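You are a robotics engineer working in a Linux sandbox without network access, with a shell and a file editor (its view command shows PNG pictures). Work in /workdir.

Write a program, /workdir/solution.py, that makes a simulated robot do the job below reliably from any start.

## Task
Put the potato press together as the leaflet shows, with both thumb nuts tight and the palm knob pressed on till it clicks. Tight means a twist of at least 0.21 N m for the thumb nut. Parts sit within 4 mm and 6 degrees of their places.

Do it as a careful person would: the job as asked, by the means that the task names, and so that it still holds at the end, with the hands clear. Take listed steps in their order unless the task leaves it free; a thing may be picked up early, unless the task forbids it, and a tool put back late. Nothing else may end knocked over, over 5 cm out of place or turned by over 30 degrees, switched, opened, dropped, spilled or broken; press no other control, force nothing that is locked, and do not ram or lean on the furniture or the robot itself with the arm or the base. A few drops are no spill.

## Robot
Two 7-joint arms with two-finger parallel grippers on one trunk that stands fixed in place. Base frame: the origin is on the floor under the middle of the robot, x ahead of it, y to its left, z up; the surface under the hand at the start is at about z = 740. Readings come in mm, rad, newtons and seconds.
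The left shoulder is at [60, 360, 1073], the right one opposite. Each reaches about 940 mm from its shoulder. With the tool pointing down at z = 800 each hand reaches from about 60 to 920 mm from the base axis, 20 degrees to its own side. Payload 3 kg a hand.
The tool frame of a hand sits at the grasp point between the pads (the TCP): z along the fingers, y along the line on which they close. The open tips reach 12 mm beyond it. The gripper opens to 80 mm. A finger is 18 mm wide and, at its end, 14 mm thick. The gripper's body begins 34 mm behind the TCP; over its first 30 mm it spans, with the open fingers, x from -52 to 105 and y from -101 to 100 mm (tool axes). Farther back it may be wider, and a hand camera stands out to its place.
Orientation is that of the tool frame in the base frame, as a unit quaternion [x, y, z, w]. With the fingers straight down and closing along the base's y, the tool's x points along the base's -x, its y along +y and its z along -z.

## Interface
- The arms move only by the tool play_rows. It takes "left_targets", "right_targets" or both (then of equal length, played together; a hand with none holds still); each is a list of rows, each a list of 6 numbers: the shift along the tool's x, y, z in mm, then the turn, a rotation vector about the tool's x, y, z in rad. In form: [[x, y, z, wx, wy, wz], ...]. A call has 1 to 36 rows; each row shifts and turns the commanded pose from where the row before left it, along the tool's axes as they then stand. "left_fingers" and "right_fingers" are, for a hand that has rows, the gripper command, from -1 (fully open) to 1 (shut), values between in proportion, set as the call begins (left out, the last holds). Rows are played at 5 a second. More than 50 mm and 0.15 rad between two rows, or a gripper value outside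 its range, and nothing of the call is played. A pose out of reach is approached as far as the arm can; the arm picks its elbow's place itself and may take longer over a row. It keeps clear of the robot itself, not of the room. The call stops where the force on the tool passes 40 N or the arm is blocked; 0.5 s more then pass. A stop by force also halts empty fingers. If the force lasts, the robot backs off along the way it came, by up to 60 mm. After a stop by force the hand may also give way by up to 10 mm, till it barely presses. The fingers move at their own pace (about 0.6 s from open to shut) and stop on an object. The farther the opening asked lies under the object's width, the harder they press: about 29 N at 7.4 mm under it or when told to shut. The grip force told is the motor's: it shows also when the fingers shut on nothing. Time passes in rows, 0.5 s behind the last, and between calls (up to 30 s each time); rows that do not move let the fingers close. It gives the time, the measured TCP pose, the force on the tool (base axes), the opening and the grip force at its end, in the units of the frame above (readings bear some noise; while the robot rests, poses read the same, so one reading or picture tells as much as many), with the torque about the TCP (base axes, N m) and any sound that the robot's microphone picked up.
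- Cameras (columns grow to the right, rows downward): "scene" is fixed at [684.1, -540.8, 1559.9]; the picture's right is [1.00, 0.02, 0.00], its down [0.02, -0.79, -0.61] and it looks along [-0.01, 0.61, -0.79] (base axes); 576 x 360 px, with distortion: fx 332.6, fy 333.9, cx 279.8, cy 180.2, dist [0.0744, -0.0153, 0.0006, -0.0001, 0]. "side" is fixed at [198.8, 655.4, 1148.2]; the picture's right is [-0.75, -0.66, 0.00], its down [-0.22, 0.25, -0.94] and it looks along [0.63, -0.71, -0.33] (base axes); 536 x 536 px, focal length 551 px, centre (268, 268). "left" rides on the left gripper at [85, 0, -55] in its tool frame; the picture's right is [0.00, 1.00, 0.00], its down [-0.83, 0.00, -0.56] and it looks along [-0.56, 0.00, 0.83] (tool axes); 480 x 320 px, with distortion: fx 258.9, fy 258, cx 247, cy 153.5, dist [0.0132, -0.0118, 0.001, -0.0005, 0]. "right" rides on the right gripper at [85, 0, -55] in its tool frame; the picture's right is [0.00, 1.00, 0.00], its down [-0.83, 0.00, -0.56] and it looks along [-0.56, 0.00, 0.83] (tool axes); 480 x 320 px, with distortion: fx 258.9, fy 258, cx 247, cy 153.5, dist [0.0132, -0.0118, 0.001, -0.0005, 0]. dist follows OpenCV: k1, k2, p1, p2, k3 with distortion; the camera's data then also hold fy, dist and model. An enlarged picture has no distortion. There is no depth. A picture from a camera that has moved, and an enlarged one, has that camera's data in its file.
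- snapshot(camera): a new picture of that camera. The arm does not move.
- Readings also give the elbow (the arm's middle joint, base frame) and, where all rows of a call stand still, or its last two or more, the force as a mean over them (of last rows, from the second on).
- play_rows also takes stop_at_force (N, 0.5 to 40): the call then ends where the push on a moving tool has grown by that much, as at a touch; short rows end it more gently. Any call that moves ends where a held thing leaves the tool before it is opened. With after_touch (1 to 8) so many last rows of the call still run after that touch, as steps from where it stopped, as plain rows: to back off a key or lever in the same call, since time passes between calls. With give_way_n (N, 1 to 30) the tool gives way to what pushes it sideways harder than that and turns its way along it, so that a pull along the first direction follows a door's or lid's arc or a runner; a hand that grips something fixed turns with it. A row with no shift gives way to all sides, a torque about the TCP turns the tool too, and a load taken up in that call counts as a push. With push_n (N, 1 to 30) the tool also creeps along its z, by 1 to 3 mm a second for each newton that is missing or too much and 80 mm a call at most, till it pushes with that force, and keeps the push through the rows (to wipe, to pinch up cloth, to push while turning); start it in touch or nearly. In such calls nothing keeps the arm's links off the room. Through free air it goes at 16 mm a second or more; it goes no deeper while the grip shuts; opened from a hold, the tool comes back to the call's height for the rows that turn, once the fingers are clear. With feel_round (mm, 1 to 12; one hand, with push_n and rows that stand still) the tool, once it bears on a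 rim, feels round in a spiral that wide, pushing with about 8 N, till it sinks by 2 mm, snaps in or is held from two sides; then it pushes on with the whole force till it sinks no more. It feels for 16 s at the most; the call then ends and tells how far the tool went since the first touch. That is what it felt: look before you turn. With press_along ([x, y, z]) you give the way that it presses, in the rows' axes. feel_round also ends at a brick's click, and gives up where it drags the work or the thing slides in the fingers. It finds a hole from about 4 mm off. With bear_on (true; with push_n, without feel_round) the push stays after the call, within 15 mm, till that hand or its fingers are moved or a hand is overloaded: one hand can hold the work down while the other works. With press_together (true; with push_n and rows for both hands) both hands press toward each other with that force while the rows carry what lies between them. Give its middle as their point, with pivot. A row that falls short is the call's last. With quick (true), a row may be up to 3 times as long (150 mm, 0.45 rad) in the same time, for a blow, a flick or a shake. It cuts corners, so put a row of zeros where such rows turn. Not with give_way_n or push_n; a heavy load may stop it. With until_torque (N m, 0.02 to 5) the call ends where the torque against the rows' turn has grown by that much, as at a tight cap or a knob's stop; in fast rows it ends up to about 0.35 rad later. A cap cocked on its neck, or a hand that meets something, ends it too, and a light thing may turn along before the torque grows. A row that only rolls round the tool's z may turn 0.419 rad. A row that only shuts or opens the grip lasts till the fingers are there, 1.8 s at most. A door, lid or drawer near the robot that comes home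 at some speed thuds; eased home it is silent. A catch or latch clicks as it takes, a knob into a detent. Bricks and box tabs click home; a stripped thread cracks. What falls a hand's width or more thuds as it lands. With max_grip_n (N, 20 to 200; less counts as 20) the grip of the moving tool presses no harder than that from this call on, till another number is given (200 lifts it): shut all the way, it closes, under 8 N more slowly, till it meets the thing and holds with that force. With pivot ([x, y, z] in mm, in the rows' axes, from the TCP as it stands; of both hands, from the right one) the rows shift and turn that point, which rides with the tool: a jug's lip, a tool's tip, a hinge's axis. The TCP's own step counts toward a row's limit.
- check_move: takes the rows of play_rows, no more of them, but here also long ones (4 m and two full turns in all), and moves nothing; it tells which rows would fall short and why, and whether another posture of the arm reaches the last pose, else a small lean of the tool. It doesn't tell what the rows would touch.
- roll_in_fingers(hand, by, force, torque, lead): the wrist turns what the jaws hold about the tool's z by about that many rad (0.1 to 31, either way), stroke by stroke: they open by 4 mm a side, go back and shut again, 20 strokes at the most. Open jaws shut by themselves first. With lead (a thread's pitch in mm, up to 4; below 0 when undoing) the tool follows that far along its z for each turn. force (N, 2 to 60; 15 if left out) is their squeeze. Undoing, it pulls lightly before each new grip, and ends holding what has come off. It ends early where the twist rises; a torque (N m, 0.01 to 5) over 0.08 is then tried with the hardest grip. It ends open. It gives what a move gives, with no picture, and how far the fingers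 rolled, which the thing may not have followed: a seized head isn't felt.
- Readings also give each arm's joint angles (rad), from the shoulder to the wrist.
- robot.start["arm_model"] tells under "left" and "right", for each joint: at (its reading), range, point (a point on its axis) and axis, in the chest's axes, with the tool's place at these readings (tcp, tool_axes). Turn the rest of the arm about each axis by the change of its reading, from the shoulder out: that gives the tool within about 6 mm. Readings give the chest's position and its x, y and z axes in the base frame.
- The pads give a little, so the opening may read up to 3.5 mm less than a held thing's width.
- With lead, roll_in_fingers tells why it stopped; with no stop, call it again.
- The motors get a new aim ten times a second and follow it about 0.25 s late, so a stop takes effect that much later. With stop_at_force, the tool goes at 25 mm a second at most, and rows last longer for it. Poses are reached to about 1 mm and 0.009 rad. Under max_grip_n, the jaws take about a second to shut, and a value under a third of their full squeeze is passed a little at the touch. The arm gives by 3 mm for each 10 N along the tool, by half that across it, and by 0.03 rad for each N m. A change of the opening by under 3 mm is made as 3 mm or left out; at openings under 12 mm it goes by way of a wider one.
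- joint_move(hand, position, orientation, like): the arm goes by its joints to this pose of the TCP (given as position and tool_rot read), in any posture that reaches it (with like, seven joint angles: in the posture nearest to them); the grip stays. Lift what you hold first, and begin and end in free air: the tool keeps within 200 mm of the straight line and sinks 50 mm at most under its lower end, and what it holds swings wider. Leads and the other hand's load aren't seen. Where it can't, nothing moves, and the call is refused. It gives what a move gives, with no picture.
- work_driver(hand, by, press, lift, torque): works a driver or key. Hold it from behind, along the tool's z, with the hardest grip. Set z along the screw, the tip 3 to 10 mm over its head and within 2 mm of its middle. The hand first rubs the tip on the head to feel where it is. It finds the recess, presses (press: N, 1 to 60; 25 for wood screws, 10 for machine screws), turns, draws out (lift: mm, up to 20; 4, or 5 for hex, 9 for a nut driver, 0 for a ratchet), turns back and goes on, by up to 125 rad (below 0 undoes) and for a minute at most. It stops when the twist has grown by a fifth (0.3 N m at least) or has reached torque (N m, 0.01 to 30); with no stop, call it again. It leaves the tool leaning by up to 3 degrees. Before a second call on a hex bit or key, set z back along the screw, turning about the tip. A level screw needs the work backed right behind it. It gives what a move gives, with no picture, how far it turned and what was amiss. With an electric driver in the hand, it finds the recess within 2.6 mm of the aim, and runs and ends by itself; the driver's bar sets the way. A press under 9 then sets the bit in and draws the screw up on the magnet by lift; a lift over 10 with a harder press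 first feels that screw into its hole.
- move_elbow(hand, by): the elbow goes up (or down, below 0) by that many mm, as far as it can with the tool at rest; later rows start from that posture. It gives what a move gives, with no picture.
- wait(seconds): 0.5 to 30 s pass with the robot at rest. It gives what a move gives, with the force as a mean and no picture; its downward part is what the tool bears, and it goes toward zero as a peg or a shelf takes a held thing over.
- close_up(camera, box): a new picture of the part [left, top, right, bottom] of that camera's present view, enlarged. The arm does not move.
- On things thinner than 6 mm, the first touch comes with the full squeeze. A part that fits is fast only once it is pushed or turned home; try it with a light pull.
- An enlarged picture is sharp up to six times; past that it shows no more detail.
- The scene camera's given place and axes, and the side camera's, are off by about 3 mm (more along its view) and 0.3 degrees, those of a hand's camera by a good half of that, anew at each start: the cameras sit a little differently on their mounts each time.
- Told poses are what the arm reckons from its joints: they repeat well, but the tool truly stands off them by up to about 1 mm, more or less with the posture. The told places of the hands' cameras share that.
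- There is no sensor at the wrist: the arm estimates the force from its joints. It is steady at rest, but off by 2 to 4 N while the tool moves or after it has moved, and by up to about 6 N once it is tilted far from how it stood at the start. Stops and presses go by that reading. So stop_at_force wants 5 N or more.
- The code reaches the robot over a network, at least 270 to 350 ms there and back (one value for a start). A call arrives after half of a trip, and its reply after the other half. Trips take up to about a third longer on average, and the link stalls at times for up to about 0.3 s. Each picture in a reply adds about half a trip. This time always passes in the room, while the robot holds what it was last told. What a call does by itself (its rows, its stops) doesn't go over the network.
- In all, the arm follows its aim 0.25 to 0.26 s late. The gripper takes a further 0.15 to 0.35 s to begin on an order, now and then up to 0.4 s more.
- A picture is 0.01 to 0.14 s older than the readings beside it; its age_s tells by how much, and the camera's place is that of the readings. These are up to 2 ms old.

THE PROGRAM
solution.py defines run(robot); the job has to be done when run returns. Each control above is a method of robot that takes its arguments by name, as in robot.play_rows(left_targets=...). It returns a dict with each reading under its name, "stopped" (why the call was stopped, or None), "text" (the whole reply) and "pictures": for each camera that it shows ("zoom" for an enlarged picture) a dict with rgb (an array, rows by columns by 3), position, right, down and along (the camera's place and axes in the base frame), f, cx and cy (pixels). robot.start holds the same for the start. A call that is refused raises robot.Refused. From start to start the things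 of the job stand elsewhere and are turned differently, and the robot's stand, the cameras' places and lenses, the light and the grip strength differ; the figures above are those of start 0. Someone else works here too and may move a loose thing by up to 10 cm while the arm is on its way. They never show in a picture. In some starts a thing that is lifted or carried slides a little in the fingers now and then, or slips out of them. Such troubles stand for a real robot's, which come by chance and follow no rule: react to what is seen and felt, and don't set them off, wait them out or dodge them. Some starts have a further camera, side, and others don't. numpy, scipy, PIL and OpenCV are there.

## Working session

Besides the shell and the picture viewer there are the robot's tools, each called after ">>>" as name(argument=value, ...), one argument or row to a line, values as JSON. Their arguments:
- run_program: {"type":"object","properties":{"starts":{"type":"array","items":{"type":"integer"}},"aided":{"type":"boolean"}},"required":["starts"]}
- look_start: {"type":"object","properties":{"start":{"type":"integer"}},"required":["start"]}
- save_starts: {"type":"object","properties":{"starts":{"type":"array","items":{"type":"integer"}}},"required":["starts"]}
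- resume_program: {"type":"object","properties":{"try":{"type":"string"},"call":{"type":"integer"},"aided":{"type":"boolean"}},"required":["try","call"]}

Start 0 reads:
time: 0.0
left_position: [610.5, 318.4, 991.6]
left_tool_rot: [0.0, 1.0, 0.0, 0.0]
left_wrist_force: [0.0, 0.0, 0.0]
left_ft_torque: [0.0, 0.0, 0.0]
left_gripper_width: 80.0
left_finger_force: 0.0
left_joint angles: [0.094, 0.105, -0.019, 2.154, 0.003, 0.883, 0.073]
left_elbow: [174.9, 350.8, 1378.9]
right_position: [535.1, -242.4, 1044.1]
right_tool_rot: [0.0, 1.0, 0.0, 0.0]
right_wrist_force: [0.0, 0.0, 0.0]
right_ft_torque: [0.0, 0.0, 0.0]
right_gripper_width: 80.0
right_finger_force: 0.0
right_joint angles: [0.143, -0.143, 0.098, 2.306, 0.017, 0.977, 0.23]
right_elbow: [95.0, -347.0, 1397.0]
chest position: [-0.0, 0.0, 1073.2]
chest axes: [[1.0, 0.0, 0.0], [0.0, 1.0, 0.0], [0.0, 0.0, 1.0]]
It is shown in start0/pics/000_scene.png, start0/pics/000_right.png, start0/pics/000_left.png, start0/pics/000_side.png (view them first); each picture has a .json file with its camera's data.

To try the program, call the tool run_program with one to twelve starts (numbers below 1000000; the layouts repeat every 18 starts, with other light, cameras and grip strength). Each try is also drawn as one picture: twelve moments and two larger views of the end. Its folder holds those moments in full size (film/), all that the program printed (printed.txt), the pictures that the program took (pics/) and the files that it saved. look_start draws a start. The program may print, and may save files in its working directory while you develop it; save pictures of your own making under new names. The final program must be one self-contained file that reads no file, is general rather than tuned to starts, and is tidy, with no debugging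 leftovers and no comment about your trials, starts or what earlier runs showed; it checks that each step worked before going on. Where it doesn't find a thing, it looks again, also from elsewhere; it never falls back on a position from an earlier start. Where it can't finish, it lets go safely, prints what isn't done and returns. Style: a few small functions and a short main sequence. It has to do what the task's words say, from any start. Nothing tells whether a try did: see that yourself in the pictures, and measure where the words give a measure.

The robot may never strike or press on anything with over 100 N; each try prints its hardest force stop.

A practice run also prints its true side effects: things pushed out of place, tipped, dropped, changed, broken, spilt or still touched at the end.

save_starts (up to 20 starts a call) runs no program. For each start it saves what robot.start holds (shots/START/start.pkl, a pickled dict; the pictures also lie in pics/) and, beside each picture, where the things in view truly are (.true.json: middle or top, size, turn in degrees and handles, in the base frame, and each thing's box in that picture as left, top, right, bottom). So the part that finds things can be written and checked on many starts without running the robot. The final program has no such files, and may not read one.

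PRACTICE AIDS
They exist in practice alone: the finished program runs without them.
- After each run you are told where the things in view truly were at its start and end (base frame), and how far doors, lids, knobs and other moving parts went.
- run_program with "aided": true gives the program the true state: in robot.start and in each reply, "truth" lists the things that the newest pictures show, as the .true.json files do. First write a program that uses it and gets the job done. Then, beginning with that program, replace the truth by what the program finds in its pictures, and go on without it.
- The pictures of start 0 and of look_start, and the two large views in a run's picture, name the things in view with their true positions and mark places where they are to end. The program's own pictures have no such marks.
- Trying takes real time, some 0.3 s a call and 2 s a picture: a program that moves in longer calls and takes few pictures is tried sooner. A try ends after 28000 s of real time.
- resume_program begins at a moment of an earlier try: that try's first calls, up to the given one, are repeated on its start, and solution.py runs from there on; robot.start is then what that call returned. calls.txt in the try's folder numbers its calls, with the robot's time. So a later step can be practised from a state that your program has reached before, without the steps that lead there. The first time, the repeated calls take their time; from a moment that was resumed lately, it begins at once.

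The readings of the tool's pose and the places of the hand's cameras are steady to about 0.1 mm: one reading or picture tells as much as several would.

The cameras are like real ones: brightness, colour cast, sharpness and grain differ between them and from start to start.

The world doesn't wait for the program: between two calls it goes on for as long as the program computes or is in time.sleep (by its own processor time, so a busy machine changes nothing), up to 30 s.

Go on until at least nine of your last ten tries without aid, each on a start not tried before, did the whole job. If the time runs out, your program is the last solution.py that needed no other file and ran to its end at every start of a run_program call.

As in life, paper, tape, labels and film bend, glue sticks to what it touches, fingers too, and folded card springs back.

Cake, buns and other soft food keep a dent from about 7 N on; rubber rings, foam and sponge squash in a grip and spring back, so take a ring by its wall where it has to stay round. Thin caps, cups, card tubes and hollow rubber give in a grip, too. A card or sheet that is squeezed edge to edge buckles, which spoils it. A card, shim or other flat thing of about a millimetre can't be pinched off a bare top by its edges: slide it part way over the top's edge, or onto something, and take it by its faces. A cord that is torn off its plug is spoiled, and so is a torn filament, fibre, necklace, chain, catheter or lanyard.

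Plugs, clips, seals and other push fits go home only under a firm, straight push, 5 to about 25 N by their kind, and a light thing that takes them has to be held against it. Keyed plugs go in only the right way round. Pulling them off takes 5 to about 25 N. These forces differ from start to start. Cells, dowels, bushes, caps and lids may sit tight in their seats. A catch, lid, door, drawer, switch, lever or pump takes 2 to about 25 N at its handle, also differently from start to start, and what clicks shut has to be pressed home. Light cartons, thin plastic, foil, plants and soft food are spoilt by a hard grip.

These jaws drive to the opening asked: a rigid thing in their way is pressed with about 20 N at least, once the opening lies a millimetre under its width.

```bash
cd /workdir; ls -laR . | head -50; cat start0/pics/*.json | head -150; nproc; python3 --version
```

```text
.:
total 16
drwxr-xr-x  4 agent agent 4096 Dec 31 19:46 .
drwxr-xr-x 22 root  root  4096 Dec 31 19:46 ..
drwxr-xr-x  2 agent agent 4096 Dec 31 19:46 pics
drwxr-xr-x  3 agent agent 4096 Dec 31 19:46 start0

./pics:
total 8
drwxr-xr-x 2 agent agent 4096 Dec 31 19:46 .
drwxr-xr-x 4 agent agent 4096 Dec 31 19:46 ..

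./start0:
total 12
drwxr-xr-x 3 agent agent 4096 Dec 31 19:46 .
drwxr-xr-x 4 agent agent 4096 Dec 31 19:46 ..
drwxr-xr-x 2 agent agent 4096 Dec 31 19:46 pics

./start0/pics:
total 1180
drwxr-xr-x 2 agent agent   4096 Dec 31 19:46 .
drwxr-xr-x 3 agent agent   4096 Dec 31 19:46 ..
-rw-r--r-- 1 agent agent    272 Jan  1  1970 000_left.json
-rw-r--r-- 1 agent agent 239252 Jan  1  1970 000_left.png
-rw-r--r-- 1 agent agent    271 Jan  1  1970 000_right.json
-rw-r--r-- 1 agent agent 206285 Jan  1  1970 000_right.png
-rw-r--r-- 1 agent agent    275 Jan  1  1970 000_scene.json
-rw-r--r-- 1 agent agent 325712 Jan  1  1970 000_scene.png
-rw-r--r-- 1 agent agent    195 Jan  1  1970 000_side.json
-rw-r--r-- 1 agent agent 404818 Jan  1  1970 000_side.png
{"position": [525.6, 318.4, 1045.9], "right": [0.0001, 1.0, -0.0006], "down": [0.8262, 0.0003, 0.5634], "along": [0.5634, -0.0006, -0.8262], "f": 258.9, "cx": 247.0, "cy": 153.5, "fy": 258.0, "dist": [0.0132, -0.0118, 0.001, -0.0005, 0], "model": "radial", "age_s": 0.026}{"position": [449.0, -242.1, 1099.9], "right": [0.0003, 1.0, -0.0002], "down": [0.826, -0.0001, 0.5637], "along": [0.5637, -0.0003, -0.826], "f": 258.9, "cx": 247.0, "cy": 153.5, "fy": 258.0, "dist": [0.0132, -0.0118, 0.001, -0.0005, 0], "model": "radial", "age_s": 0.02}{"position": [684.1, -540.8, 1559.9], "right": [0.9997, 0.0235, 0.0], "down": [0.0187, -0.7934, -0.6085], "along": [-0.0143, 0.6083, -0.7936], "f": 332.6, "cx": 279.8, "cy": 180.2, "fy": 333.9, "dist": [0.0744, -0.0153, 0.0006, -0.0001, 0], "model": "radial", "age_s": 0.068}{"position": [198.8, 655.4, 1148.2], "right": [-0.7495, -0.662, 0.0], "down": [-0.2166, 0.2452, -0.945], "along": [0.6256, -0.7083, -0.3272], "f": 551.4, "cx": 268.0, "cy": 268.0, "age_s": 0.064}2
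Python 3.13.15
```

View /workdir/start0/pics/000_scene.png

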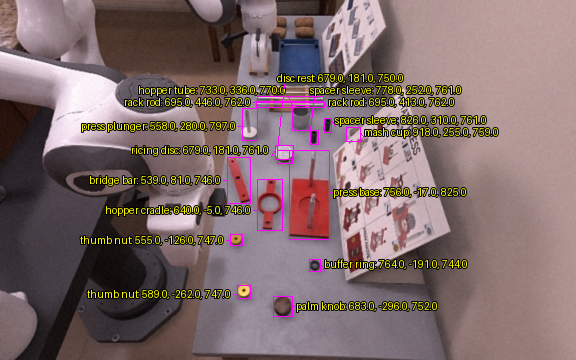

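View /workdir/start0/pics/000_right.png

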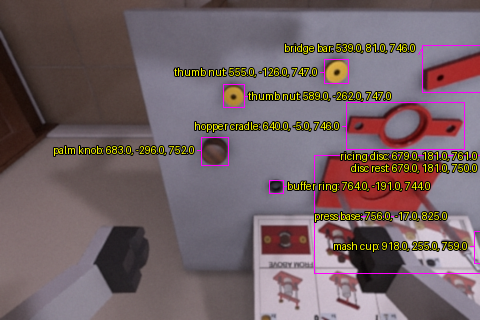

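View /workdir/start0/pics/000_left.png

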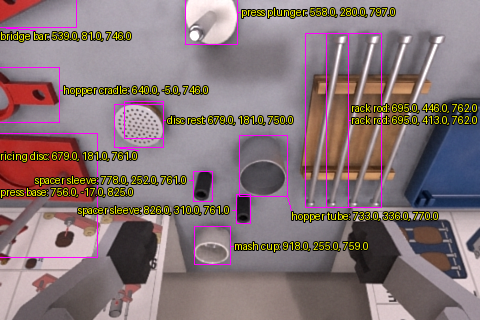

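View /workdir/start0/pics/000_side.png

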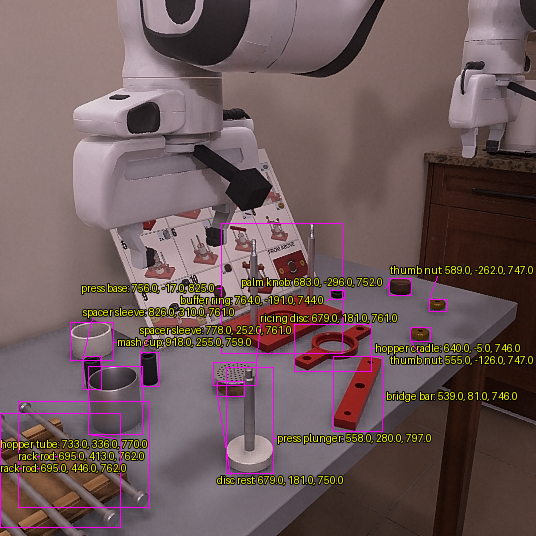

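>>> save_starts(
  starts=[0,1,2,3,4,5,6,7,8,9,10,11,12,13,14,15,16,17],
)

```text
shots/0: start.pkl, pics/000_scene.true.json, pics/000_right.true.json, pics/000_left.true.json, pics/000_side.true.json
shots/1: start.pkl, pics/000_scene.true.json, pics/000_right.true.json, pics/000_left.true.json, pics/000_side.true.json
shots/2: start.pkl, pics/000_scene.true.json, pics/000_right.true.json, pics/000_left.true.json, pics/000_side.true.json
shots/3: start.pkl, pics/000_scene.true.json, pics/000_right.true.json, pics/000_left.true.json, pics/000_side.true.json
shots/4: start.pkl, pics/000_scene.true.json, pics/000_right.true.json, pics/000_left.true.json, pics/000_side.true.json
shots/5: start.pkl, pics/000_scene.true.json, pics/000_right.true.json, pics/000_left.true.json, pics/000_side.true.json
shots/6: start.pkl, pics/000_scene.true.json, pics/000_right.true.json, pics/000_left.true.json, pics/000_side.true.json
shots/7: start.pkl, pics/000_scene.true.json, pics/000_right.true.json, pics/000_left.true.json, pics/000_side.true.json
shots/8: start.pkl, pics/000_scene.true.json, pics/000_right.true.json, pics/000_left.true.json, pics/000_side.true.json
shots/9: start.pkl, pics/000_scene.true.json, pics/000_right.true.json, pics/000_left.true.json, pics/000_side.true.json
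shots/10: start.pkl, pics/000_scene.true.json, pics/000_right.true.json, pics/000_left.true.json, pics/000_side.true.json
shots/11: start.pkl, pics/000_scene.true.json, pics/000_right.true.json, pics/000_left.true.json, pics/000_side.true.json
shots/12: start.pkl, pics/000_scene.true.json, pics/000_right.true.json, pics/000_left.true.json, pics/000_side.true.json
shots/13: start.pkl, pics/000_scene.true.json, pics/000_right.true.json, pics/000_left.true.json, pics/000_side.true.json
shots/14: start.pkl, pics/000_scene.true.json, pics/000_right.true.json, pics/000_left.true.json, pics/000_side.true.json
shots/15: start.pkl, pics/000_scene.true.json, pics/000_right.true.json, pics/000_left.true.json, pics/000_side.true.json
shots/16: start.pkl, pics/000_scene.true.json, pics/000_right.true.json, pics/000_left.true.json, pics/000_side.true.json
shots/17: start.pkl, pics/000_scene.true.json, pics/000_right.true.json, pics/000_left.true.json, pics/000_side.true.json
```

```bash
cd /workdir; ls -R shots | head -30; cat shots/0/pics/000_scene.true.json; pip list 2>/dev/null; free -g
```

```text
shots:
0
1
10
11
12
13
14
15
16
17
2
3
4
5
6
7
8
9

shots/0:
pics
start.pkl

shots/0/pics:
000_left.json
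000_left.png
000_left.true.json
000_right.json
000_right.png
{"time_s": 0.0, "things": [{"name": "press base", "centre": [756.0, -17.0, 825.0], "size": [190.0, 110.0, 170.0], "yaw": -93.0, "tilt": 0, "foot_top_z": [740.0, 910.0], "box": [289, 150, 329, 239]}, {"name": "mash cup", "centre": [918.0, 255.0, 759.0], "size": [60.0, 60.0, 38.0], "yaw": 116.0, "tilt": 0, "foot_top_z": [740.0, 778.0], "box": [346, 127, 360, 141]}, {"name": "spacer sleeve", "centre": [826.0, 310.0, 761.0], "size": [22.0, 22.0, 42.0], "yaw": -58.0, "tilt": 0, "foot_top_z": [740.0, 782.0], "box": [324, 118, 331, 132]}, {"name": "spacer sleeve", "centre": [778.0, 252.0, 761.0], "size": [22.0, 22.0, 42.0], "yaw": -17.0, "tilt": 0, "foot_top_z": [740.0, 782.0], "box": [310, 130, 318, 144]}, {"name": "hopper cradle", "centre": [640.0, -5.0, 746.0], "size": [168.0, 74.0, 12.0], "yaw": -92.0, "tilt": 0, "foot_top_z": [740.0, 752.0], "box": [257, 179, 282, 230]}, {"name": "ricing disc", "centre": [679.0, 181.0, 761.0], "size": [59.0, 59.0, 2.0], "yaw": -100.0, "tilt": 0, "foot_top_z": [760.0, 762.0], "box": [275, 145, 293, 159]}, {"name": "hopper tube", "centre": [733.0, 336.0, 770.0], "size": [60.0, 60.0, 60.0], "yaw": 166.0, "tilt": 0, "foot_top_z": [740.0, 800.0], "box": [292, 105, 309, 130]}, {"name": "press plunger", "centre": [558.0, 280.0, 797.0], "size": [52.0, 52.0, 115.0], "yaw": -27.0, "tilt": 0, "foot_top_z": [740.0, 855.0], "box": [242, 108, 257, 140]}, {"name": "bridge bar", "centre": [539.0, 81.0, 746.0], "size": [172.0, 28.0, 12.0], "yaw": -70.0, "tilt": 0, "foot_top_z": [740.0, 752.0], "box": [227, 157, 250, 203]}, {"name": "buffer ring", "centre": [764.0, -191.0, 744.0], "size": [26.0, 26.0, 9.0], "yaw": 172.0, "tilt": 0, "foot_top_z": [740.0, 749.0], "box": [309, 259, 320, 271]}, {"name":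 "thumb nut", "centre": [555.0, -126.0, 747.0], "size": [30.0, 30.0, 15.0], "yaw": 96.0, "tilt": 0, "foot_top_z": [740.0, 755.0], "box": [230, 234, 242, 245]}, {"name": "thumb nut", "centre": [589.0, -262.0, 747.0], "size": [30.0, 30.0, 15.0], "yaw": 53.0, "tilt": 0, "foot_top_z": [740.0, 755.0], "box": [237, 285, 250, 298]}, {"name": "palm knob", "centre": [683.0, -296.0, 752.0], "size": [42.0, 42.0, 24.0], "yaw": -140.0, "tilt": 0, "foot_top_z": [740.0, 764.0], "box": [273, 296, 292, 316]}, {"name": "rack rod", "centre": [695.0, 413.0, 762.0], "size": [244.0, 14.0, 14.0], "yaw": 0.0, "tilt": 9, "foot_top_z": [754.0, 770.0], "box": [256, 102, 324, 107]}, {"name": "rack rod", "centre": [695.0, 446.0, 762.0], "size": [244.0, 14.0, 14.0], "yaw": 0.0, "tilt": 9, "foot_top_z": [754.0, 770.0], "box": [257, 96, 323, 101]}, {"name": "disc rest", "centre": [679.0, 181.0, 750.0], "size": [50.0, 50.0, 20.0], "yaw": -100.0, "tilt": 0, "foot_top_z": [740.0, 760.0], "box": [277, 150, 292, 163]}]}               total        used        free      shared  buff/cache   available
Mem:               3           0           3           0           0           3
Swap:              0           0           0
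```

```bash
cd /workdir; python3 -c "
import pickle, json, numpy as np
s=pickle.load(open('shots/0/start.pkl','rb'))
for k,v in s.items():
    if k=='pictures':
        for c,p in v.items(): print(c,{a:(b.shape if hasattr(b,'shape') else b) for a,b in p.items()})
    else: print(k, repr(v)[:3000])
"
python3 -c "
import numpy, scipy, cv2, PIL; print(numpy.__version__, scipy.__version__, cv2.__version__, PIL.__version__)
import importlib
for m in ['torch','sklearn','matplotlib','numba','skimage','jax','mujoco']:
    try: importlib.import_module(m); print(m,'yes')
    except Exception as e: print(m,'no')
"; which gcc g++ cc
python3 - <<'E'
import cv2, numpy as np
ims=[cv2.imread(f'/workdir/shots/{i}/pics/000_scene.png') for i in range(18)]
print([i.shape for i in ims])
ims=[cv2.resize(i,(576,360)) for i in ims]
for k in range(2):
    g=np.vstack([np.hstack(ims[k*9+r*3:k*9+r*3+3]) for r in range(3)])
    cv2.imwrite(f'/workdir/pics/all{k}.png',g)
E
```

```text
stopped None
text 'time: 0.0\nleft_position: [610.5, 318.4, 991.6]\nleft_tool_rot: [0.0, 1.0, 0.0, 0.0]\nleft_wrist_force: [0.0, 0.0, 0.0]\nleft_ft_torque: [0.0, 0.0, 0.0]\nleft_gripper_width: 80.0\nleft_finger_force: 0.0\nleft_joint angles: [0.094, 0.105, -0.019, 2.154, 0.003, 0.883, 0.073]\nleft_elbow: [174.9, 350.8, 1378.9]\nright_position: [535.1, -242.4, 1044.1]\nright_tool_rot: [0.0, 1.0, 0.0, 0.0]\nright_wrist_force: [0.0, 0.0, 0.0]\nright_ft_torque: [0.0, 0.0, 0.0]\nright_gripper_width: 80.0\nright_finger_force: 0.0\nright_joint angles: [0.143, -0.143, 0.098, 2.306, 0.017, 0.977, 0.23]\nright_elbow: [95.0, -347.0, 1397.0]\nchest position: [-0.0, 0.0, 1073.2]\nchest axes: [[1.0, 0.0, 0.0], [0.0, 1.0, 0.0], [0.0, 0.0, 1.0]]'
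time 0.0
left_position [610.5, 318.4, 991.6]
left_tool_rot [0.0, 1.0, 0.0, 0.0]
left_wrist_force [0.0, 0.0, 0.0]
left_ft_torque [0.0, 0.0, 0.0]
left_gripper_width 80.0
left_finger_force 0.0
left_joint angles [0.094, 0.105, -0.019, 2.154, 0.003, 0.883, 0.073]
left_elbow [174.9, 350.8, 1378.9]
right_position [535.1, -242.4, 1044.1]
right_tool_rot [0.0, 1.0, 0.0, 0.0]
right_wrist_force [0.0, 0.0, 0.0]
right_ft_torque [0.0, 0.0, 0.0]
right_gripper_width 80.0
right_finger_force 0.0
right_joint angles [0.143, -0.143, 0.098, 2.306, 0.017, 0.977, 0.23]
right_elbow [95.0, -347.0, 1397.0]
chest position [-0.0, 0.0, 1073.2]
chest axes [[1.0, 0.0, 0.0], [0.0, 1.0, 0.0], [0.0, 0.0, 1.0]]
scene {'position': (3,), 'right': (3,), 'down': (3,), 'along': (3,), 'f': 332.6, 'cx': 279.8, 'cy': 180.2, 'fy': 333.9, 'dist': (5,), 'model': 'radial', 'age_s': 0.068, 'rgb': (360, 576, 3)}
right {'position': (3,), 'right': (3,), 'down': (3,), 'along': (3,), 'f': 258.9, 'cx': 247.0, 'cy': 153.5, 'fy': 258.0, 'dist': (5,), 'model': 'radial', 'age_s': 0.02, 'rgb': (320, 480, 3)}
left {'position': (3,), 'right': (3,), 'down': (3,), 'along': (3,), 'f': 258.9, 'cx': 247.0, 'cy': 153.5, 'fy': 258.0, 'dist': (5,), 'model': 'radial', 'age_s': 0.026, 'rgb': (320, 480, 3)}
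side {'position': (3,), 'right': (3,), 'down': (3,), 'along': (3,), 'f': 551.4, 'cx': 268.0, 'cy': 268.0, 'age_s': 0.064, 'rgb': (536, 536, 3)}
arm_model {'left': {'at': [0.0946, 0.10489, -0.01955, 2.15339, 0.00262, 0.88331, 0.07365], 'range': [[-2.86234, 2.86234], [-1.72788, 1.72788], [-2.86234, 2.86234], [0.10472, 3.03687], [-2.86234, 2.86234], [-0.57596, 3.12414], [-3.64774, 2.07694]], 'point': [[60.0, 360.0, 0.0], [60.0, 360.0, 0.0], [92.9, 356.9, 314.3], [174.8, 350.7, 305.6], [522.9, 324.9, 125.7], [522.9, 324.9, 125.7], [610.7, 318.4, 18.7]], 'axis': [[0.0, 0.0, -1.0], [0.0944, 0.9955, 0.0], [-0.1043, 0.0099, -0.9945], [0.0751, 0.9972, 0.002], [-0.7708, 0.0568, 0.6346], [0.0734, 0.9973, 0.0], [-0.0001, 0.0, 1.0]], 'slides': [False, False, False, False, False, False, False], 'tcp': [610.7, 318.4, -81.3], 'tool_axes': [[-1.0, -0.0001, -0.0001], [-0.0001, 1.0, 0.0], [0.0001, 0.0, -1.0]]}, 'right': {'at': [0.14277, -0.14277, 0.09721, 2.30645, 0.01676, 0.97704, 0.23003], 'range': [[-2.86234, 2.86234], [-1.72788, 1.72788], [-2.86234, 2.86234], [0.10472, 3.03687], [-2.86234, 2.86234], [-0.57596, 3.12414], [-3.64774, 2.07694]], 'point': [[60.0, -360.0, 0.0], [60.0, -360.0, 0.0], [15.5, -366.4, 312.8], [94.8, -346.9, 324.5], [449.4, -262.6, 178.1], [449.4, -262.6, 178.1], [535.1, -242.6, 71.1]], 'axis': [[0.0, 0.0, 1.0], [-0.1423, 0.9898, 0.0], [-0.1408, -0.0202, 0.9898], [-0.2367, 0.9715, -0.0138], [0.8072, 0.1887, -0.5593], [-0.2276, 0.9738, 0.0001], [0.0002, 0.0001, -1.0]], 'slides': [False, False, False, False, False, False, False], 'tcp': [535.1, -242.5, -28.9], 'tool_axes': [[-1.0, 0.0004, -0.0002], [0.0004, 1.0, 0.0001], [0.0002, 0.0001, -1.0]]}}
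2.3.5 1.16.1 4.12.0 12.3.0
torch no
sklearn no
matplotlib no
numba no
skimage no
jax no
mujoco yes
[(360, 576, 3), (360, 576, 3), (360, 576, 3), (360, 576, 3), (360, 576, 3), (360, 576, 3), (360, 576, 3), (360, 576, 3), (360, 576, 3), (360, 576, 3), (360, 576, 3), (360, 576, 3), (360, 576, 3), (360, 576, 3), (360, 576, 3), (360, 576, 3), (360, 576, 3), (360, 576, 3)]which: no gcc in (/usr/local/sbin:/usr/local/bin:/usr/sbin:/usr/bin:/sbin:/bin)
which: no g++ in (/usr/local/sbin:/usr/local/bin:/usr/sbin:/usr/bin:/sbin:/bin)
which: no cc in (/usr/local/sbin:/usr/local/bin:/usr/sbin:/usr/bin:/sbin:/bin)
```

View /workdir/pics/all0.png

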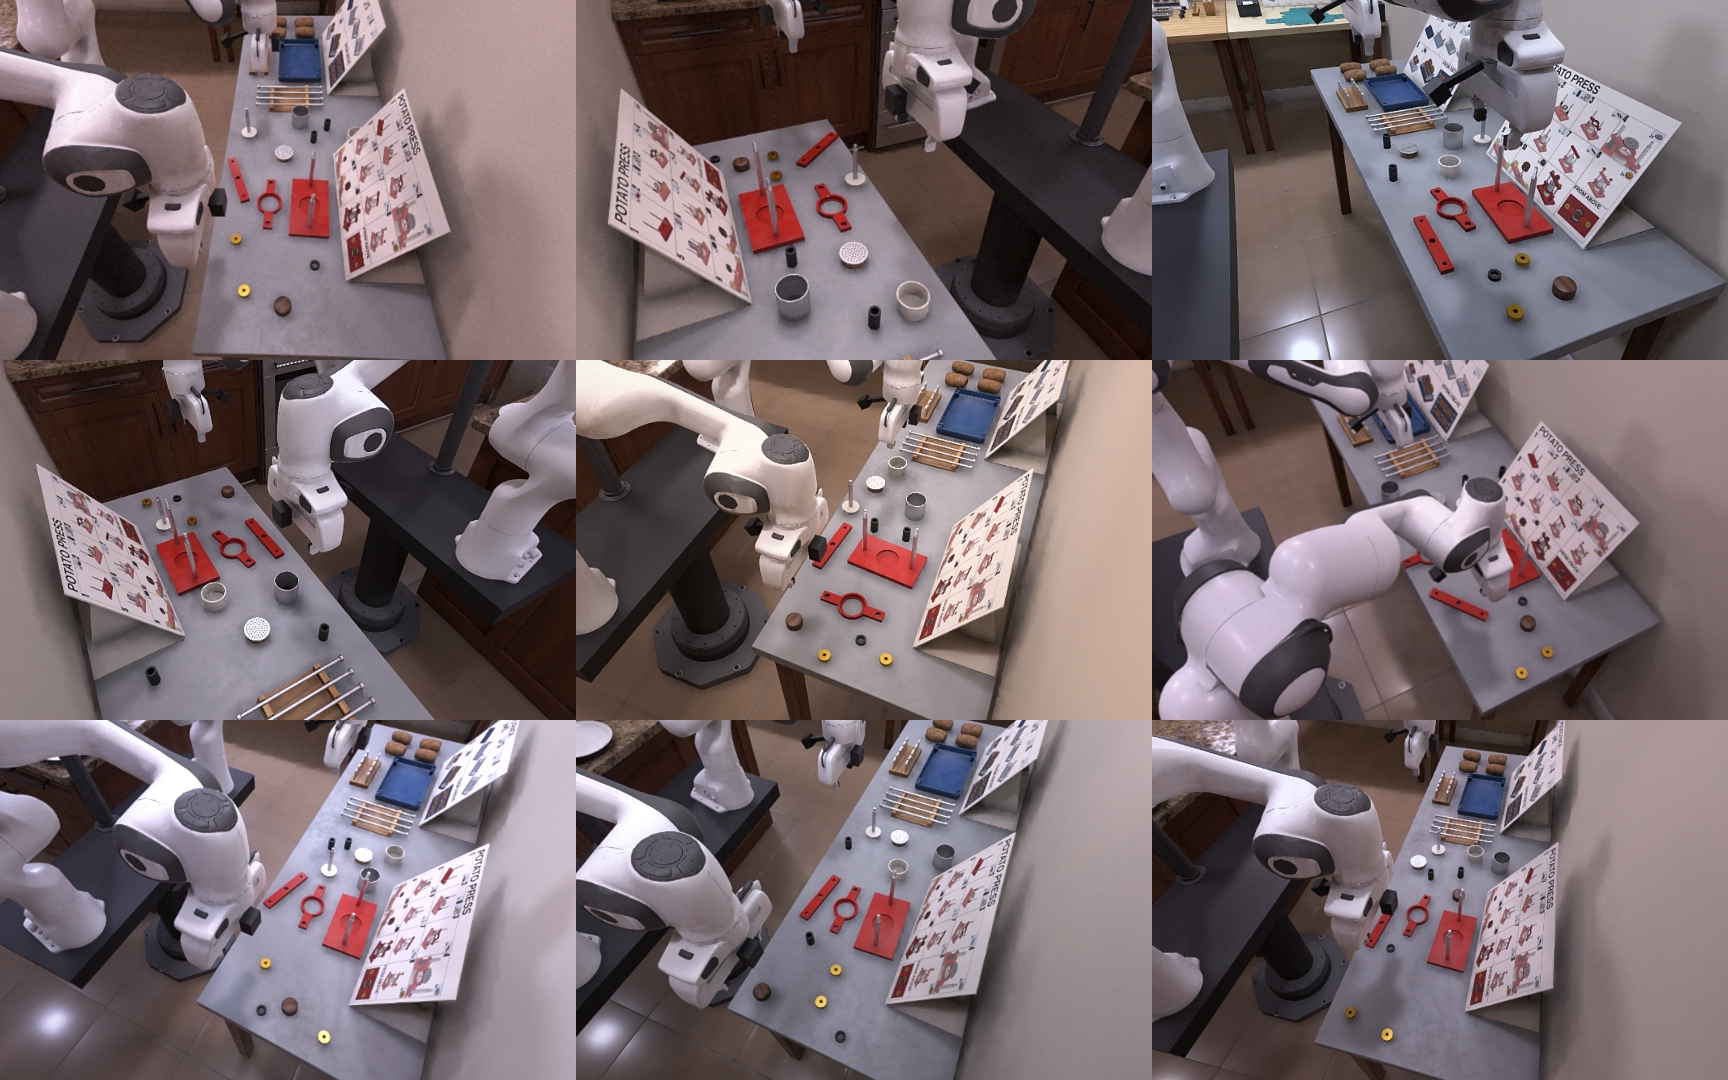

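View /workdir/pics/all1.png

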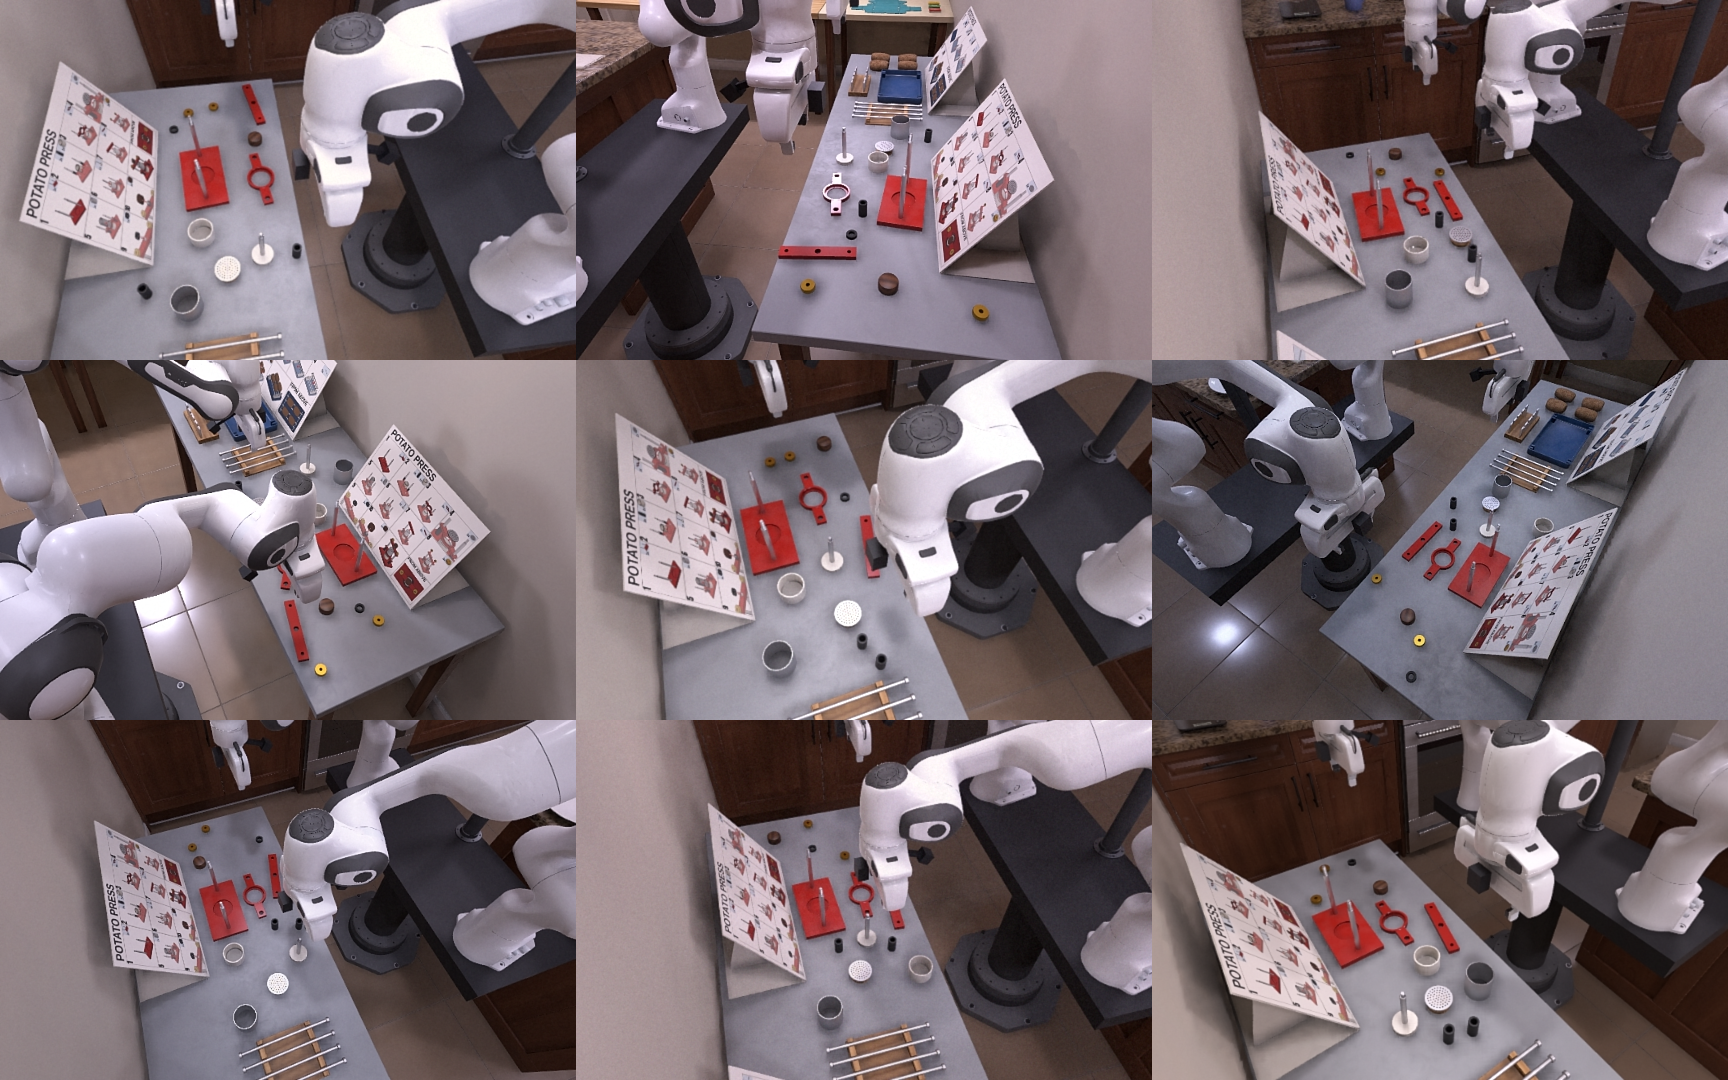

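```bash
cd /workdir; python3 - <<'E'
import json,glob,pickle
for i in range(18):
    th={}
    for f in glob.glob(f'shots/{i}/pics/*.true.json'):
        for t in json.load(open(f))['things']:
            th[(t['name'],tuple(t['centre']))]=t
    s=pickle.load(open(f'shots/{i}/start.pkl','rb'))
    print(i,list(s['pictures']),'L',s['left_position'],'R',s['right_position'],'chest',s['chest position'], s['left_tool_rot'], s['pictures']['left']['f'])
    print('   ', '; '.join(f"{k[0].split()[-1] if k[0]!='disc rest' else 'rest'} {k[1][0]:.0f},{k[1][1]:.0f},{t['foot_top_z'][0]:.0f}"+(f" y{t['yaw']:.0f}" if k[0] in('press base','hopper cradle','bridge bar') else '') for k,t in sorted(th.items())))
E
cat > solution.py <<'E'
import numpy as np
def run(robot):
    for box in ([330,80,460,290],):
        robot.close_up(camera="scene", box=box)
    r=robot.joint_move(hand="right", position=[640,-20,1060], orientation=[0,1,0,0])
    print(r['text'])
    from scipy.spatial.transform import Rotation as R
    q=(R.from_euler('y',-25,degrees=True)*R.from_quat([0,1,0,0])).as_quat()
    r=robot.joint_move(hand="right", position=[700,20,1050], orientation=[float(v) for v in q])
    print(r['text'])
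    r=robot.snapshot(camera="right")
    print(r['text'], r.keys())
    for box in ([60,40,250,170],[230,40,420,170],[60,140,250,270],[230,140,420,270]):
        r=robot.close_up(camera="right", box=box)
        print(r['text'], {k:(v.shape if k=='rgb' else v) for k,v in r['pictures']['zoom'].items()})
E
```

```text
0 ['scene', 'right', 'left', 'side'] L [610.5, 318.4, 991.6] R [535.1, -242.4, 1044.1] chest [-0.0, 0.0, 1073.2] [0.0, 1.0, 0.0, 0.0] 258.9
    bar 539,81,740 y-70; ring 764,-191,740; rest 679,181,740; cradle 640,-5,740 y-92; tube 733,336,740; cup 918,255,740; knob 683,-296,740; base 756,-17,740 y-93; plunger 558,280,740; rod 695,413,754; rod 695,446,754; disc 679,181,760; sleeve 778,252,740; sleeve 826,310,740; nut 555,-126,740; nut 589,-262,740
1 ['scene', 'right', 'left', 'side'] L [515.1, 170.5, 1033.7] R [601.5, -324.8, 1026.6] chest [-0.1, -0.1, 1072.9] [0.001, 1.0, 0.0, -0.001] 258.9
    bar 566,-238,740 y-142; ring 837,-299,740; rest 625,164,740; cradle 612,-2,740 y-88; tube 769,227,740; cup 569,308,740; knob 778,-239,740; base 755,-21,740 y-91; plunger 525,-69,740; rod 695,413,754; rod 695,446,754; disc 625,164,760; sleeve 648,314,740; sleeve 745,125,740; nut 691,-251,740; nut 705,-161,740
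2 ['scene', 'right', 'left', 'side'] L [524.0, 246.6, 1072.4] R [597.5, -228.2, 1075.4] chest [0.0, -0.1, 1073.1] [0.001, 1.0, 0.0, -0.001] 258.9
    bar 555,-97,740 y-92; ring 633,-225,740; rest 636,274,740; cradle 643,-5,740 y-84; tube 775,275,740; cup 704,145,740; knob 733,-304,740; base 764,-66,740 y-93; plunger 865,259,740; rod 695,413,754; rod 695,446,754; disc 636,274,760; sleeve 555,169,740; sleeve 590,337,740; nut 620,-318,740; nut 702,-214,740
3 ['scene', 'right', 'left', 'side'] L [585.9, 246.0, 995.8] R [623.3, -225.6, 1000.6] chest [-0.2, 0.1, 1072.9] [0.001, 1.0, 0.0, 0.0] 258.9
    bar 542,-2,740 y93; ring 699,-298,740; rest 699,263,740; cradle 636,-7,740 y-78; tube 587,204,740; cup 748,131,740; knob 546,-243,740; base 765,-20,740 y-90; plunger 770,-191,740; rod 695,413,754; rod 695,446,754; disc 699,263,760; sleeve 573,344,740; sleeve 930,253,740; nut 697,-167,740; nut 788,-318,740
4 ['scene', 'right', 'left', 'side'] L [633.7, 269.8, 1012.5] R [603.1, -217.5, 1026.1] chest [0.1, -0.0, 1072.9] [0.0, 1.0, 0.0, 0.0] 258.9
    bar 536,60,740 y-96; ring 720,-182,740; rest 558,330,740; cradle 664,-102,740 y0; tube 706,270,740; cup 595,428,740; knob 552,-202,740; base 696,68,740 y176; plunger 524,214,740; rod 695,513,754; rod 695,546,754; disc 558,330,760; sleeve 620,163,740; sleeve 716,166,740; nut 659,-255,740; nut 794,-208,740
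5 ['scene', 'right', 'left', 'side'] L [555.4, 260.6, 1075.0] R [557.8, -187.1, 1019.3] chest [-0.1, 0.1, 1072.9] [0.0, 1.0, 0.0, -0.001] 258.9
    bar 570,-112,740 y-53; ring 735,-182,740; rest 680,250,740; cradle 570,78,740 y-178; tube 555,330,740; cup 596,198,740; knob 708,-248,740; base 769,-42,740 y-90; plunger 757,200,740; rod 695,413,754; rod 695,446,754; disc 680,250,760; sleeve 802,277,740; sleeve 932,257,740; nut 618,-356,740; nut 707,-339,740
6 ['scene', 'right', 'left', 'side'] L [592.1, 231.5, 1089.7] R [589.0, -312.9, 1062.2] chest [0.0, 0.2, 1073.0] [0.001, 1.0, 0.0, 0.0] 258.9
    bar 539,23,740 y71; ring 648,-341,740; rest 711,258,740; cradle 638,5,740 y-88; tube 760,154,740; cup 801,302,740; knob 708,-303,740; base 764,-7,740 y-87; plunger 631,154,740; rod 695,413,754; rod 695,446,754; disc 711,258,760; sleeve 598,257,740; sleeve 648,283,740; nut 600,-228,740; nut 812,-330,740
7 ['scene', 'right', 'left', 'side'] L [533.2, 306.0, 1020.5] R [589.5, -253.3, 1034.3] chest [-0.0, 0.0, 1073.0] [0.0, 1.0, 0.0, -0.001] 258.9
    bar 551,88,740 y-99; ring 772,-246,740; rest 689,398,740; cradle 637,80,740 y-90; tube 847,361,740; cup 730,267,740; knob 547,-229,740; base 757,72,740 y-86; plunger 597,393,740; rod 695,513,754; rod 695,546,754; disc 689,398,760; sleeve 545,304,740; sleeve 592,-54,740; nut 693,-104,740; nut 695,-193,740
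8 ['scene', 'right', 'left', 'side'] L [555.9, 377.1, 1063.0] R [617.0, -200.4, 1069.3] chest [-0.1, -0.1, 1073.0] [0.001, 1.0, 0.0, 0.0] 258.9
    bar 533,-26,740 y83; ring 587,-101,740; rest 575,251,740; cradle 632,36,740 y-98; tube 862,306,740; cup 766,339,740; knob 745,143,740; base 764,-27,740 y-92; plunger 628,337,740; rod 695,413,754; rod 695,446,754; disc 575,251,760; sleeve 634,201,740; sleeve 734,237,740; nut 548,-309,740; nut 660,-337,740
9 ['scene', 'right', 'left', 'side'] L [482.3, 260.1, 1071.5] R [607.3, -212.6, 1057.0] chest [-0.0, -0.1, 1072.9] [0.0, 1.0, 0.0, 0.001] 258.9
    bar 558,-279,740 y100; ring 802,-207,740; rest 673,253,740; cradle 568,4,740 y98; tube 761,321,740; cup 729,153,740; knob 569,-132,740; base 721,-19,740 y-85; plunger 590,225,740; rod 695,413,754; rod 695,446,754; disc 673,253,760; sleeve 510,234,740; sleeve 854,278,740; nut 681,-280,740; nut 757,-264,740
10 ['scene', 'right', 'left', 'side'] L [554.3, 316.2, 1092.9] R [560.6, -227.2, 1072.3] chest [0.1, 0.1, 1072.9] [0.001, 1.0, 0.0, 0.0] 258.9
    bar 573,-203,740 y-175; ring 641,-138,740; rest 697,231,740; cradle 581,9,740 y98; tube 742,337,740; cup 684,145,740; knob 733,-272,740; base 760,-7,740 y-95; plunger 581,167,740; rod 695,413,754; rod 695,446,754; disc 697,231,760; sleeve 660,-62,740; sleeve 833,308,740; nut 571,-295,740; nut 910,-315,740
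11 ['scene', 'right', 'left', 'side'] L [505.8, 215.0, 1038.0] R [536.3, -258.3, 998.2] chest [0.0, -0.1, 1073.1] [0.0, 1.0, 0.0, 0.0] 258.9
    bar 551,30,740 y-90; ring 769,-280,740; rest 571,188,740; cradle 629,-14,740 y92; tube 766,320,740; cup 693,205,740; knob 633,-233,740; base 751,29,740 y-93; plunger 593,348,740; rod 695,463,754; rod 695,496,754; disc 571,188,760; sleeve 569,259,740; sleeve 605,119,740; nut 530,-99,740; nut 699,-154,740
12 ['scene', 'right', 'left', 'side'] L [605.9, 305.5, 989.2] R [509.3, -183.2, 1027.5] chest [-0.1, 0.1, 1073.0] [0.0, 1.0, 0.0, 0.0] 258.9
    bar 533,-181,740 y-103; ring 718,-194,740; rest 610,247,740; cradle 605,14,740 y-123; tube 913,256,740; cup 757,139,740; knob 636,-156,740; base 765,-20,740 y-90; plunger 824,337,740; rod 695,413,754; rod 695,446,754; disc 610,247,760; sleeve 524,200,740; sleeve 578,343,740; nut 541,-306,740; nut 741,-249,740
13 ['scene', 'right', 'left', 'side'] L [573.8, 302.2, 1036.9] R [676.6, -174.7, 1018.2] chest [0.3, 0.1, 1073.0] [0.0, 1.0, 0.0, 0.0] 258.9
    bar 540,88,740 y-102; ring 552,-73,740; rest 644,244,740; cradle 633,-95,740 y-90; tube 805,298,740; cup 746,147,740; knob 553,-269,740; base 767,-14,740 y-91; plunger 639,104,740; rod 695,413,754; rod 695,446,754; disc 644,244,760; sleeve 612,364,740; sleeve 635,313,740; nut 656,-253,740; nut 713,-249,740
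14 ['scene', 'right', 'left', 'side'] L [618.0, 311.3, 1064.4] R [529.7, -222.7, 1020.6] chest [0.2, 0.1, 1073.0] [0.0, 1.0, 0.0, 0.0] 258.9
    bar 554,-1,740 y85; ring 764,-352,740; rest 665,248,740; cradle 644,-22,740 y-92; tube 663,329,740; cup 853,247,740; knob 667,-234,740; base 765,-5,740 y-89; plunger 709,147,740; rod 695,413,754; rod 695,446,754; disc 665,248,760; sleeve 558,177,740; sleeve 607,98,740; nut 521,-191,740; nut 731,-270,740
15 ['scene', 'right', 'left', 'side'] L [577.3, 198.9, 996.8] R [594.5, -256.2, 1025.4] chest [0.0, 0.0, 1073.0] [0.0, 1.0, 0.0, 0.0] 258.9
    bar 549,-70,740 y-104; ring 548,-237,740; rest 666,280,740; cradle 637,-20,740 y-90; tube 776,338,740; cup 756,157,740; knob 773,-205,740; base 746,-5,740 y-91; plunger 578,214,740; rod 695,413,754; rod 695,446,754; disc 666,280,760; sleeve 543,132,740; sleeve 612,108,740; nut 716,-346,740; nut 781,-279,740
16 ['scene', 'right', 'left', 'side'] L [641.7, 205.7, 1043.2] R [565.9, -290.9, 1043.0] chest [-0.0, -0.1, 1073.0] [-0.001, 1.0, 0.0, 0.0] 258.9
    bar 543,40,740 y-94; ring 719,-233,740; rest 690,235,740; cradle 619,-17,740 y-92; tube 789,331,740; cup 542,268,740; knob 827,-302,740; base 750,1,740 y-88; plunger 646,138,740; rod 695,413,754; rod 695,446,754; disc 690,235,760; sleeve 589,179,740; sleeve 726,148,740; nut 629,-173,740; nut 711,-341,740
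17 ['scene', 'right', 'left', 'side'] L [564.5, 283.8, 993.1] R [601.2, -265.2, 1023.8] chest [-0.0, -0.2, 1073.2] [0.0, 1.0, 0.0, 0.0] 258.9
    bar 549,105,740 y-103; ring 621,-270,740; rest 677,279,740; cradle 640,23,740 y-92; tube 586,299,740; cup 643,184,740; knob 607,-109,740; base 756,-10,740 y-91; plunger 761,282,740; rod 695,463,754; rod 695,496,754; disc 677,279,760; sleeve 657,369,740; sleeve 706,355,740; nut 704,-280,740; nut 775,-165,740
```

>>> run_program(
  starts=[0],
  aided=true,
)

```text
start 0: the program ran to its end; ended at 7 s after 8 calls; force stops 0; side effects: none; picture: runs/002_start0/film.png
truly, at the start (base frame, mm): press base middle [756.0, -17.0, 825.0], turned -93.0 degrees; mash cup middle [918.0, 255.0, 759.0], turned 116.0 degrees; spacer sleeve middle [826.0, 310.0, 761.0], turned -58.0 degrees; spacer sleeve middle [778.0, 252.0, 761.0], turned -17.0 degrees; hopper cradle middle [640.0, -5.0, 746.0], turned -92.0 degrees; ricing disc middle [679.0, 181.0, 761.0], turned -100.0 degrees; hopper tube middle [733.0, 336.0, 770.0], turned 166.0 degrees; press plunger middle [558.0, 280.0, 797.0], turned -27.0 degrees; bridge bar middle [539.0, 81.0, 746.0], turned -70.0 degrees; buffer ring middle [764.0, -191.0, 744.0], turned 172.0 degrees; thumb nut middle [555.0, -126.0, 747.0], turned 96.0 degrees; thumb nut middle [589.0, -262.0, 747.0], turned 53.0 degrees; palm knob middle [683.0, -296.0, 752.0], turned -140.0 degrees; rack rod middle [695.0, 413.0, 762.0], turned 0.0 degrees; rack rod middle [695.0, 446.0, 762.0], turned 0.0 degrees; disc rest middle [679.0, 181.0, 750.0], turned -100.0 degrees
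truly, at the end (base frame, mm): press base middle [756.0, -17.0, 825.0], turned -93.0 degrees; mash cup middle [918.0, 255.0, 759.0], turned 116.0 degrees; spacer sleeve middle [826.0, 310.0, 761.0], turned -58.0 degrees; spacer sleeve middle [778.0, 252.0, 761.0], turned -17.0 degrees; hopper cradle middle [640.0, -5.0, 746.0], turned -92.0 degrees; ricing disc middle [679.0, 181.0, 761.0], turned -100.0 degrees; hopper tube middle [733.0, 336.0, 770.0], turned 166.0 degrees; press plunger middle [558.0, 280.0, 797.0], turned -27.0 degrees; bridge bar middle [539.0, 81.0, 746.0], turned -70.0 degrees; buffer ring middle [764.0, -191.0, 744.0], turned 172.0 degrees; thumb nut middle [555.0, -126.0, 747.0], turned 96.0 degrees; thumb nut middle [589.0, -262.0, 747.0], turned 53.0 degrees; palm knob middle [683.0, -296.0, 752.0], turned -140.0 degrees; rack rod middle [695.0, 413.0, 762.0], turned 0.0 degrees; rack rod middle [695.0, 446.0, 762.0], turned 0.0 degrees; disc rest middle [679.0, 181.0, 750.0], turned -100.0 degrees
, 0.105, -0.019, 2.154, 0.002, 0.883, 0.073]
left_elbow: [174.9, 350.8, 1378.9]
right_position: [640.1, -19.3, 1060.7]
right_tool_rot: [0.0, 1.0, 0.0, 0.001]
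right_wrist_force: [0.9, -0.2, -0.9]
right_ft_torque: [-0.04, 0.11, 0.21]
right_gripper_width: 80.0
right_finger_force: 0.1
right_joint angles: [0.592, 0.393, -0.073, 1.559, 0.028, 1.19, 0.513]
right_elbow: [226.9, -255.2, 1332.9]
chest position: [-0.0, 0.1, 1073.2]
chest axes: [[1.0, 0.0002, 0.0001], [-0.0002, 1.0, 0.0], [-0.0001, 0.0, 1.0]]
time: 4.4
left_position: [610.4, 318.5, 991.7]
left_tool_rot: [0.0, 1.0, 0.0, 0.0]
left_wrist_force: [-1.9, 0.7, -1.3]
left_ft_torque: [-0.08, -0.28, 0.02]
left_gripper_width: 80.0
left_finger_force: 0.1
left_joint angles: [0.094, 0.105, -0.019, 2.154, 0.003, 0.883, 0.073]
left_elbow: [174.9, 350.8, 1378.9]
right_position: [699.6, 20.3, 1049.5]
right_tool_rot: [0.0, 0.976, -0.002, 0.216]
right_wrist_force: [0.6, -0.7, -0.5]
right_ft_torque: [-0.05, 0.13, 0.2]
right_gripper_width: 80.0
right_finger_force: 0.0
right_joint angles: [0.578, 0.452, -0.009, 1.613, -0.346, 0.737, 0.789]
right_elbow: [238.0, -245.0, 1320.8]
chest position: [-0.1, -0.1, 1073.2]
chest axes: [[1.0, 0.0, 0.0001], [0.0, 1.0, 0.0001], [-0.0001, -0.0001, 1.0]]
taken dict_keys(['stopped', 'text', 'taken', 'truth', 'pictures'])
2.45 times; it has an f, cx and cy of its own {'position': array([ 598.6,   20.8, 1064.6]), 'right': array([ 0.0016,  1.    , -0.0021]), 'down': array([0.5115, 0.001 , 0.8593]), 'along': array([ 0.8593, -0.0024, -0.5115]), 'f': 635.4, 'cx': 464.8, 'cy': 279.2, 'age_s': 0.031, 'rgb': (320, 480, 3)}
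2.45 times; it has an f, cx and cy of its own {'position': array([ 598.6,   20.8, 1064.6]), 'right': array([ 0.0016,  1.    , -0.0021]), 'down': array([0.5115, 0.001 , 0.8593]), 'along': array([ 0.8593, -0.0024, -0.5115]), 'f': 635.4, 'cx': 48.8, 'cy': 279.2, 'age_s': 0.031, 'rgb': (320, 480, 3)}
2.46 times; it has an f, cx and cy of its own {'position': array([ 598.6,   20.8, 1064.6]), 'right': array([ 0.0016,  1.    , -0.0021]), 'down': array([0.5115, 0.001 , 0.8593]), 'along': array([ 0.8593, -0.0024, -0.5115]), 'f': 636.6, 'cx': 465.0, 'cy': 33.4, 'age_s': 0.025, 'rgb': (320, 480, 3)}
2.46 times; it has an f, cx and cy of its own {'position': array([ 598.6,   20.8, 1064.6]), 'right': array([ 0.0016,  1.    , -0.0021]), 'down': array([0.5115, 0.001 , 0.8593]), 'along': array([ 0.8593, -0.0024, -0.5115]), 'f': 636.6, 'cx': 48.6, 'cy': 33.4, 'age_s': 0.039, 'rgb': (320, 480, 3)}
```

```bash
cd /workdir; ls -R runs | head -60; cat runs/002_start0/calls.txt; python3 - <<'E'
import cv2,glob,numpy as np
fs=sorted(glob.glob('runs/002_start0/pics/*zoom*.png'));print(fs)
ims=[cv2.imread(f) for f in fs[1:]]
g=np.vstack([np.hstack(ims[:2]),np.hstack(ims[2:4])])
cv2.imwrite('pics/leaf.png',cv2.resize(cv2.rotate(g,cv2.ROTATE_180),None,fx=1.6,fy=1.6,interpolation=cv2.INTER_CUBIC))
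E
```

```text
runs:
002_start0

runs/002_start0:
calls.txt
film
film.png
pics
printed.txt
solution.py

runs/002_start0/film:
00_0s.png
01_0s.png
02_0s.png
03_5s.png
04_5s.png
05_5s.png
06_5s.png
07_5s.png
08_5s.png
09_7s.png
10_7s.png
11_7s.png

runs/002_start0/pics:
000_left.json
000_left.png
000_right.json
000_right.png
000_scene.json
000_scene.png
000_side.json
000_side.png
001_zoom.json
001_zoom.png
004_right.json
004_right.png
005_zoom.json
005_zoom.png
007_zoom.json
007_zoom.png
008_zoom.json
008_zoom.png
009_zoom.json
009_zoom.png
1 0.2 s close_up
2 2.6 s joint_move
3 4.4 s joint_move
4 4.7 s snapshot
5 5.2 s close_up
6 5.7 s close_up
7 6.1 s close_up
8 6.6 s close_up
['runs/002_start0/pics/001_zoom.png', 'runs/002_start0/pics/005_zoom.png', 'runs/002_start0/pics/007_zoom.png', 'runs/002_start0/pics/008_zoom.png', 'runs/002_start0/pics/009_zoom.png']
```

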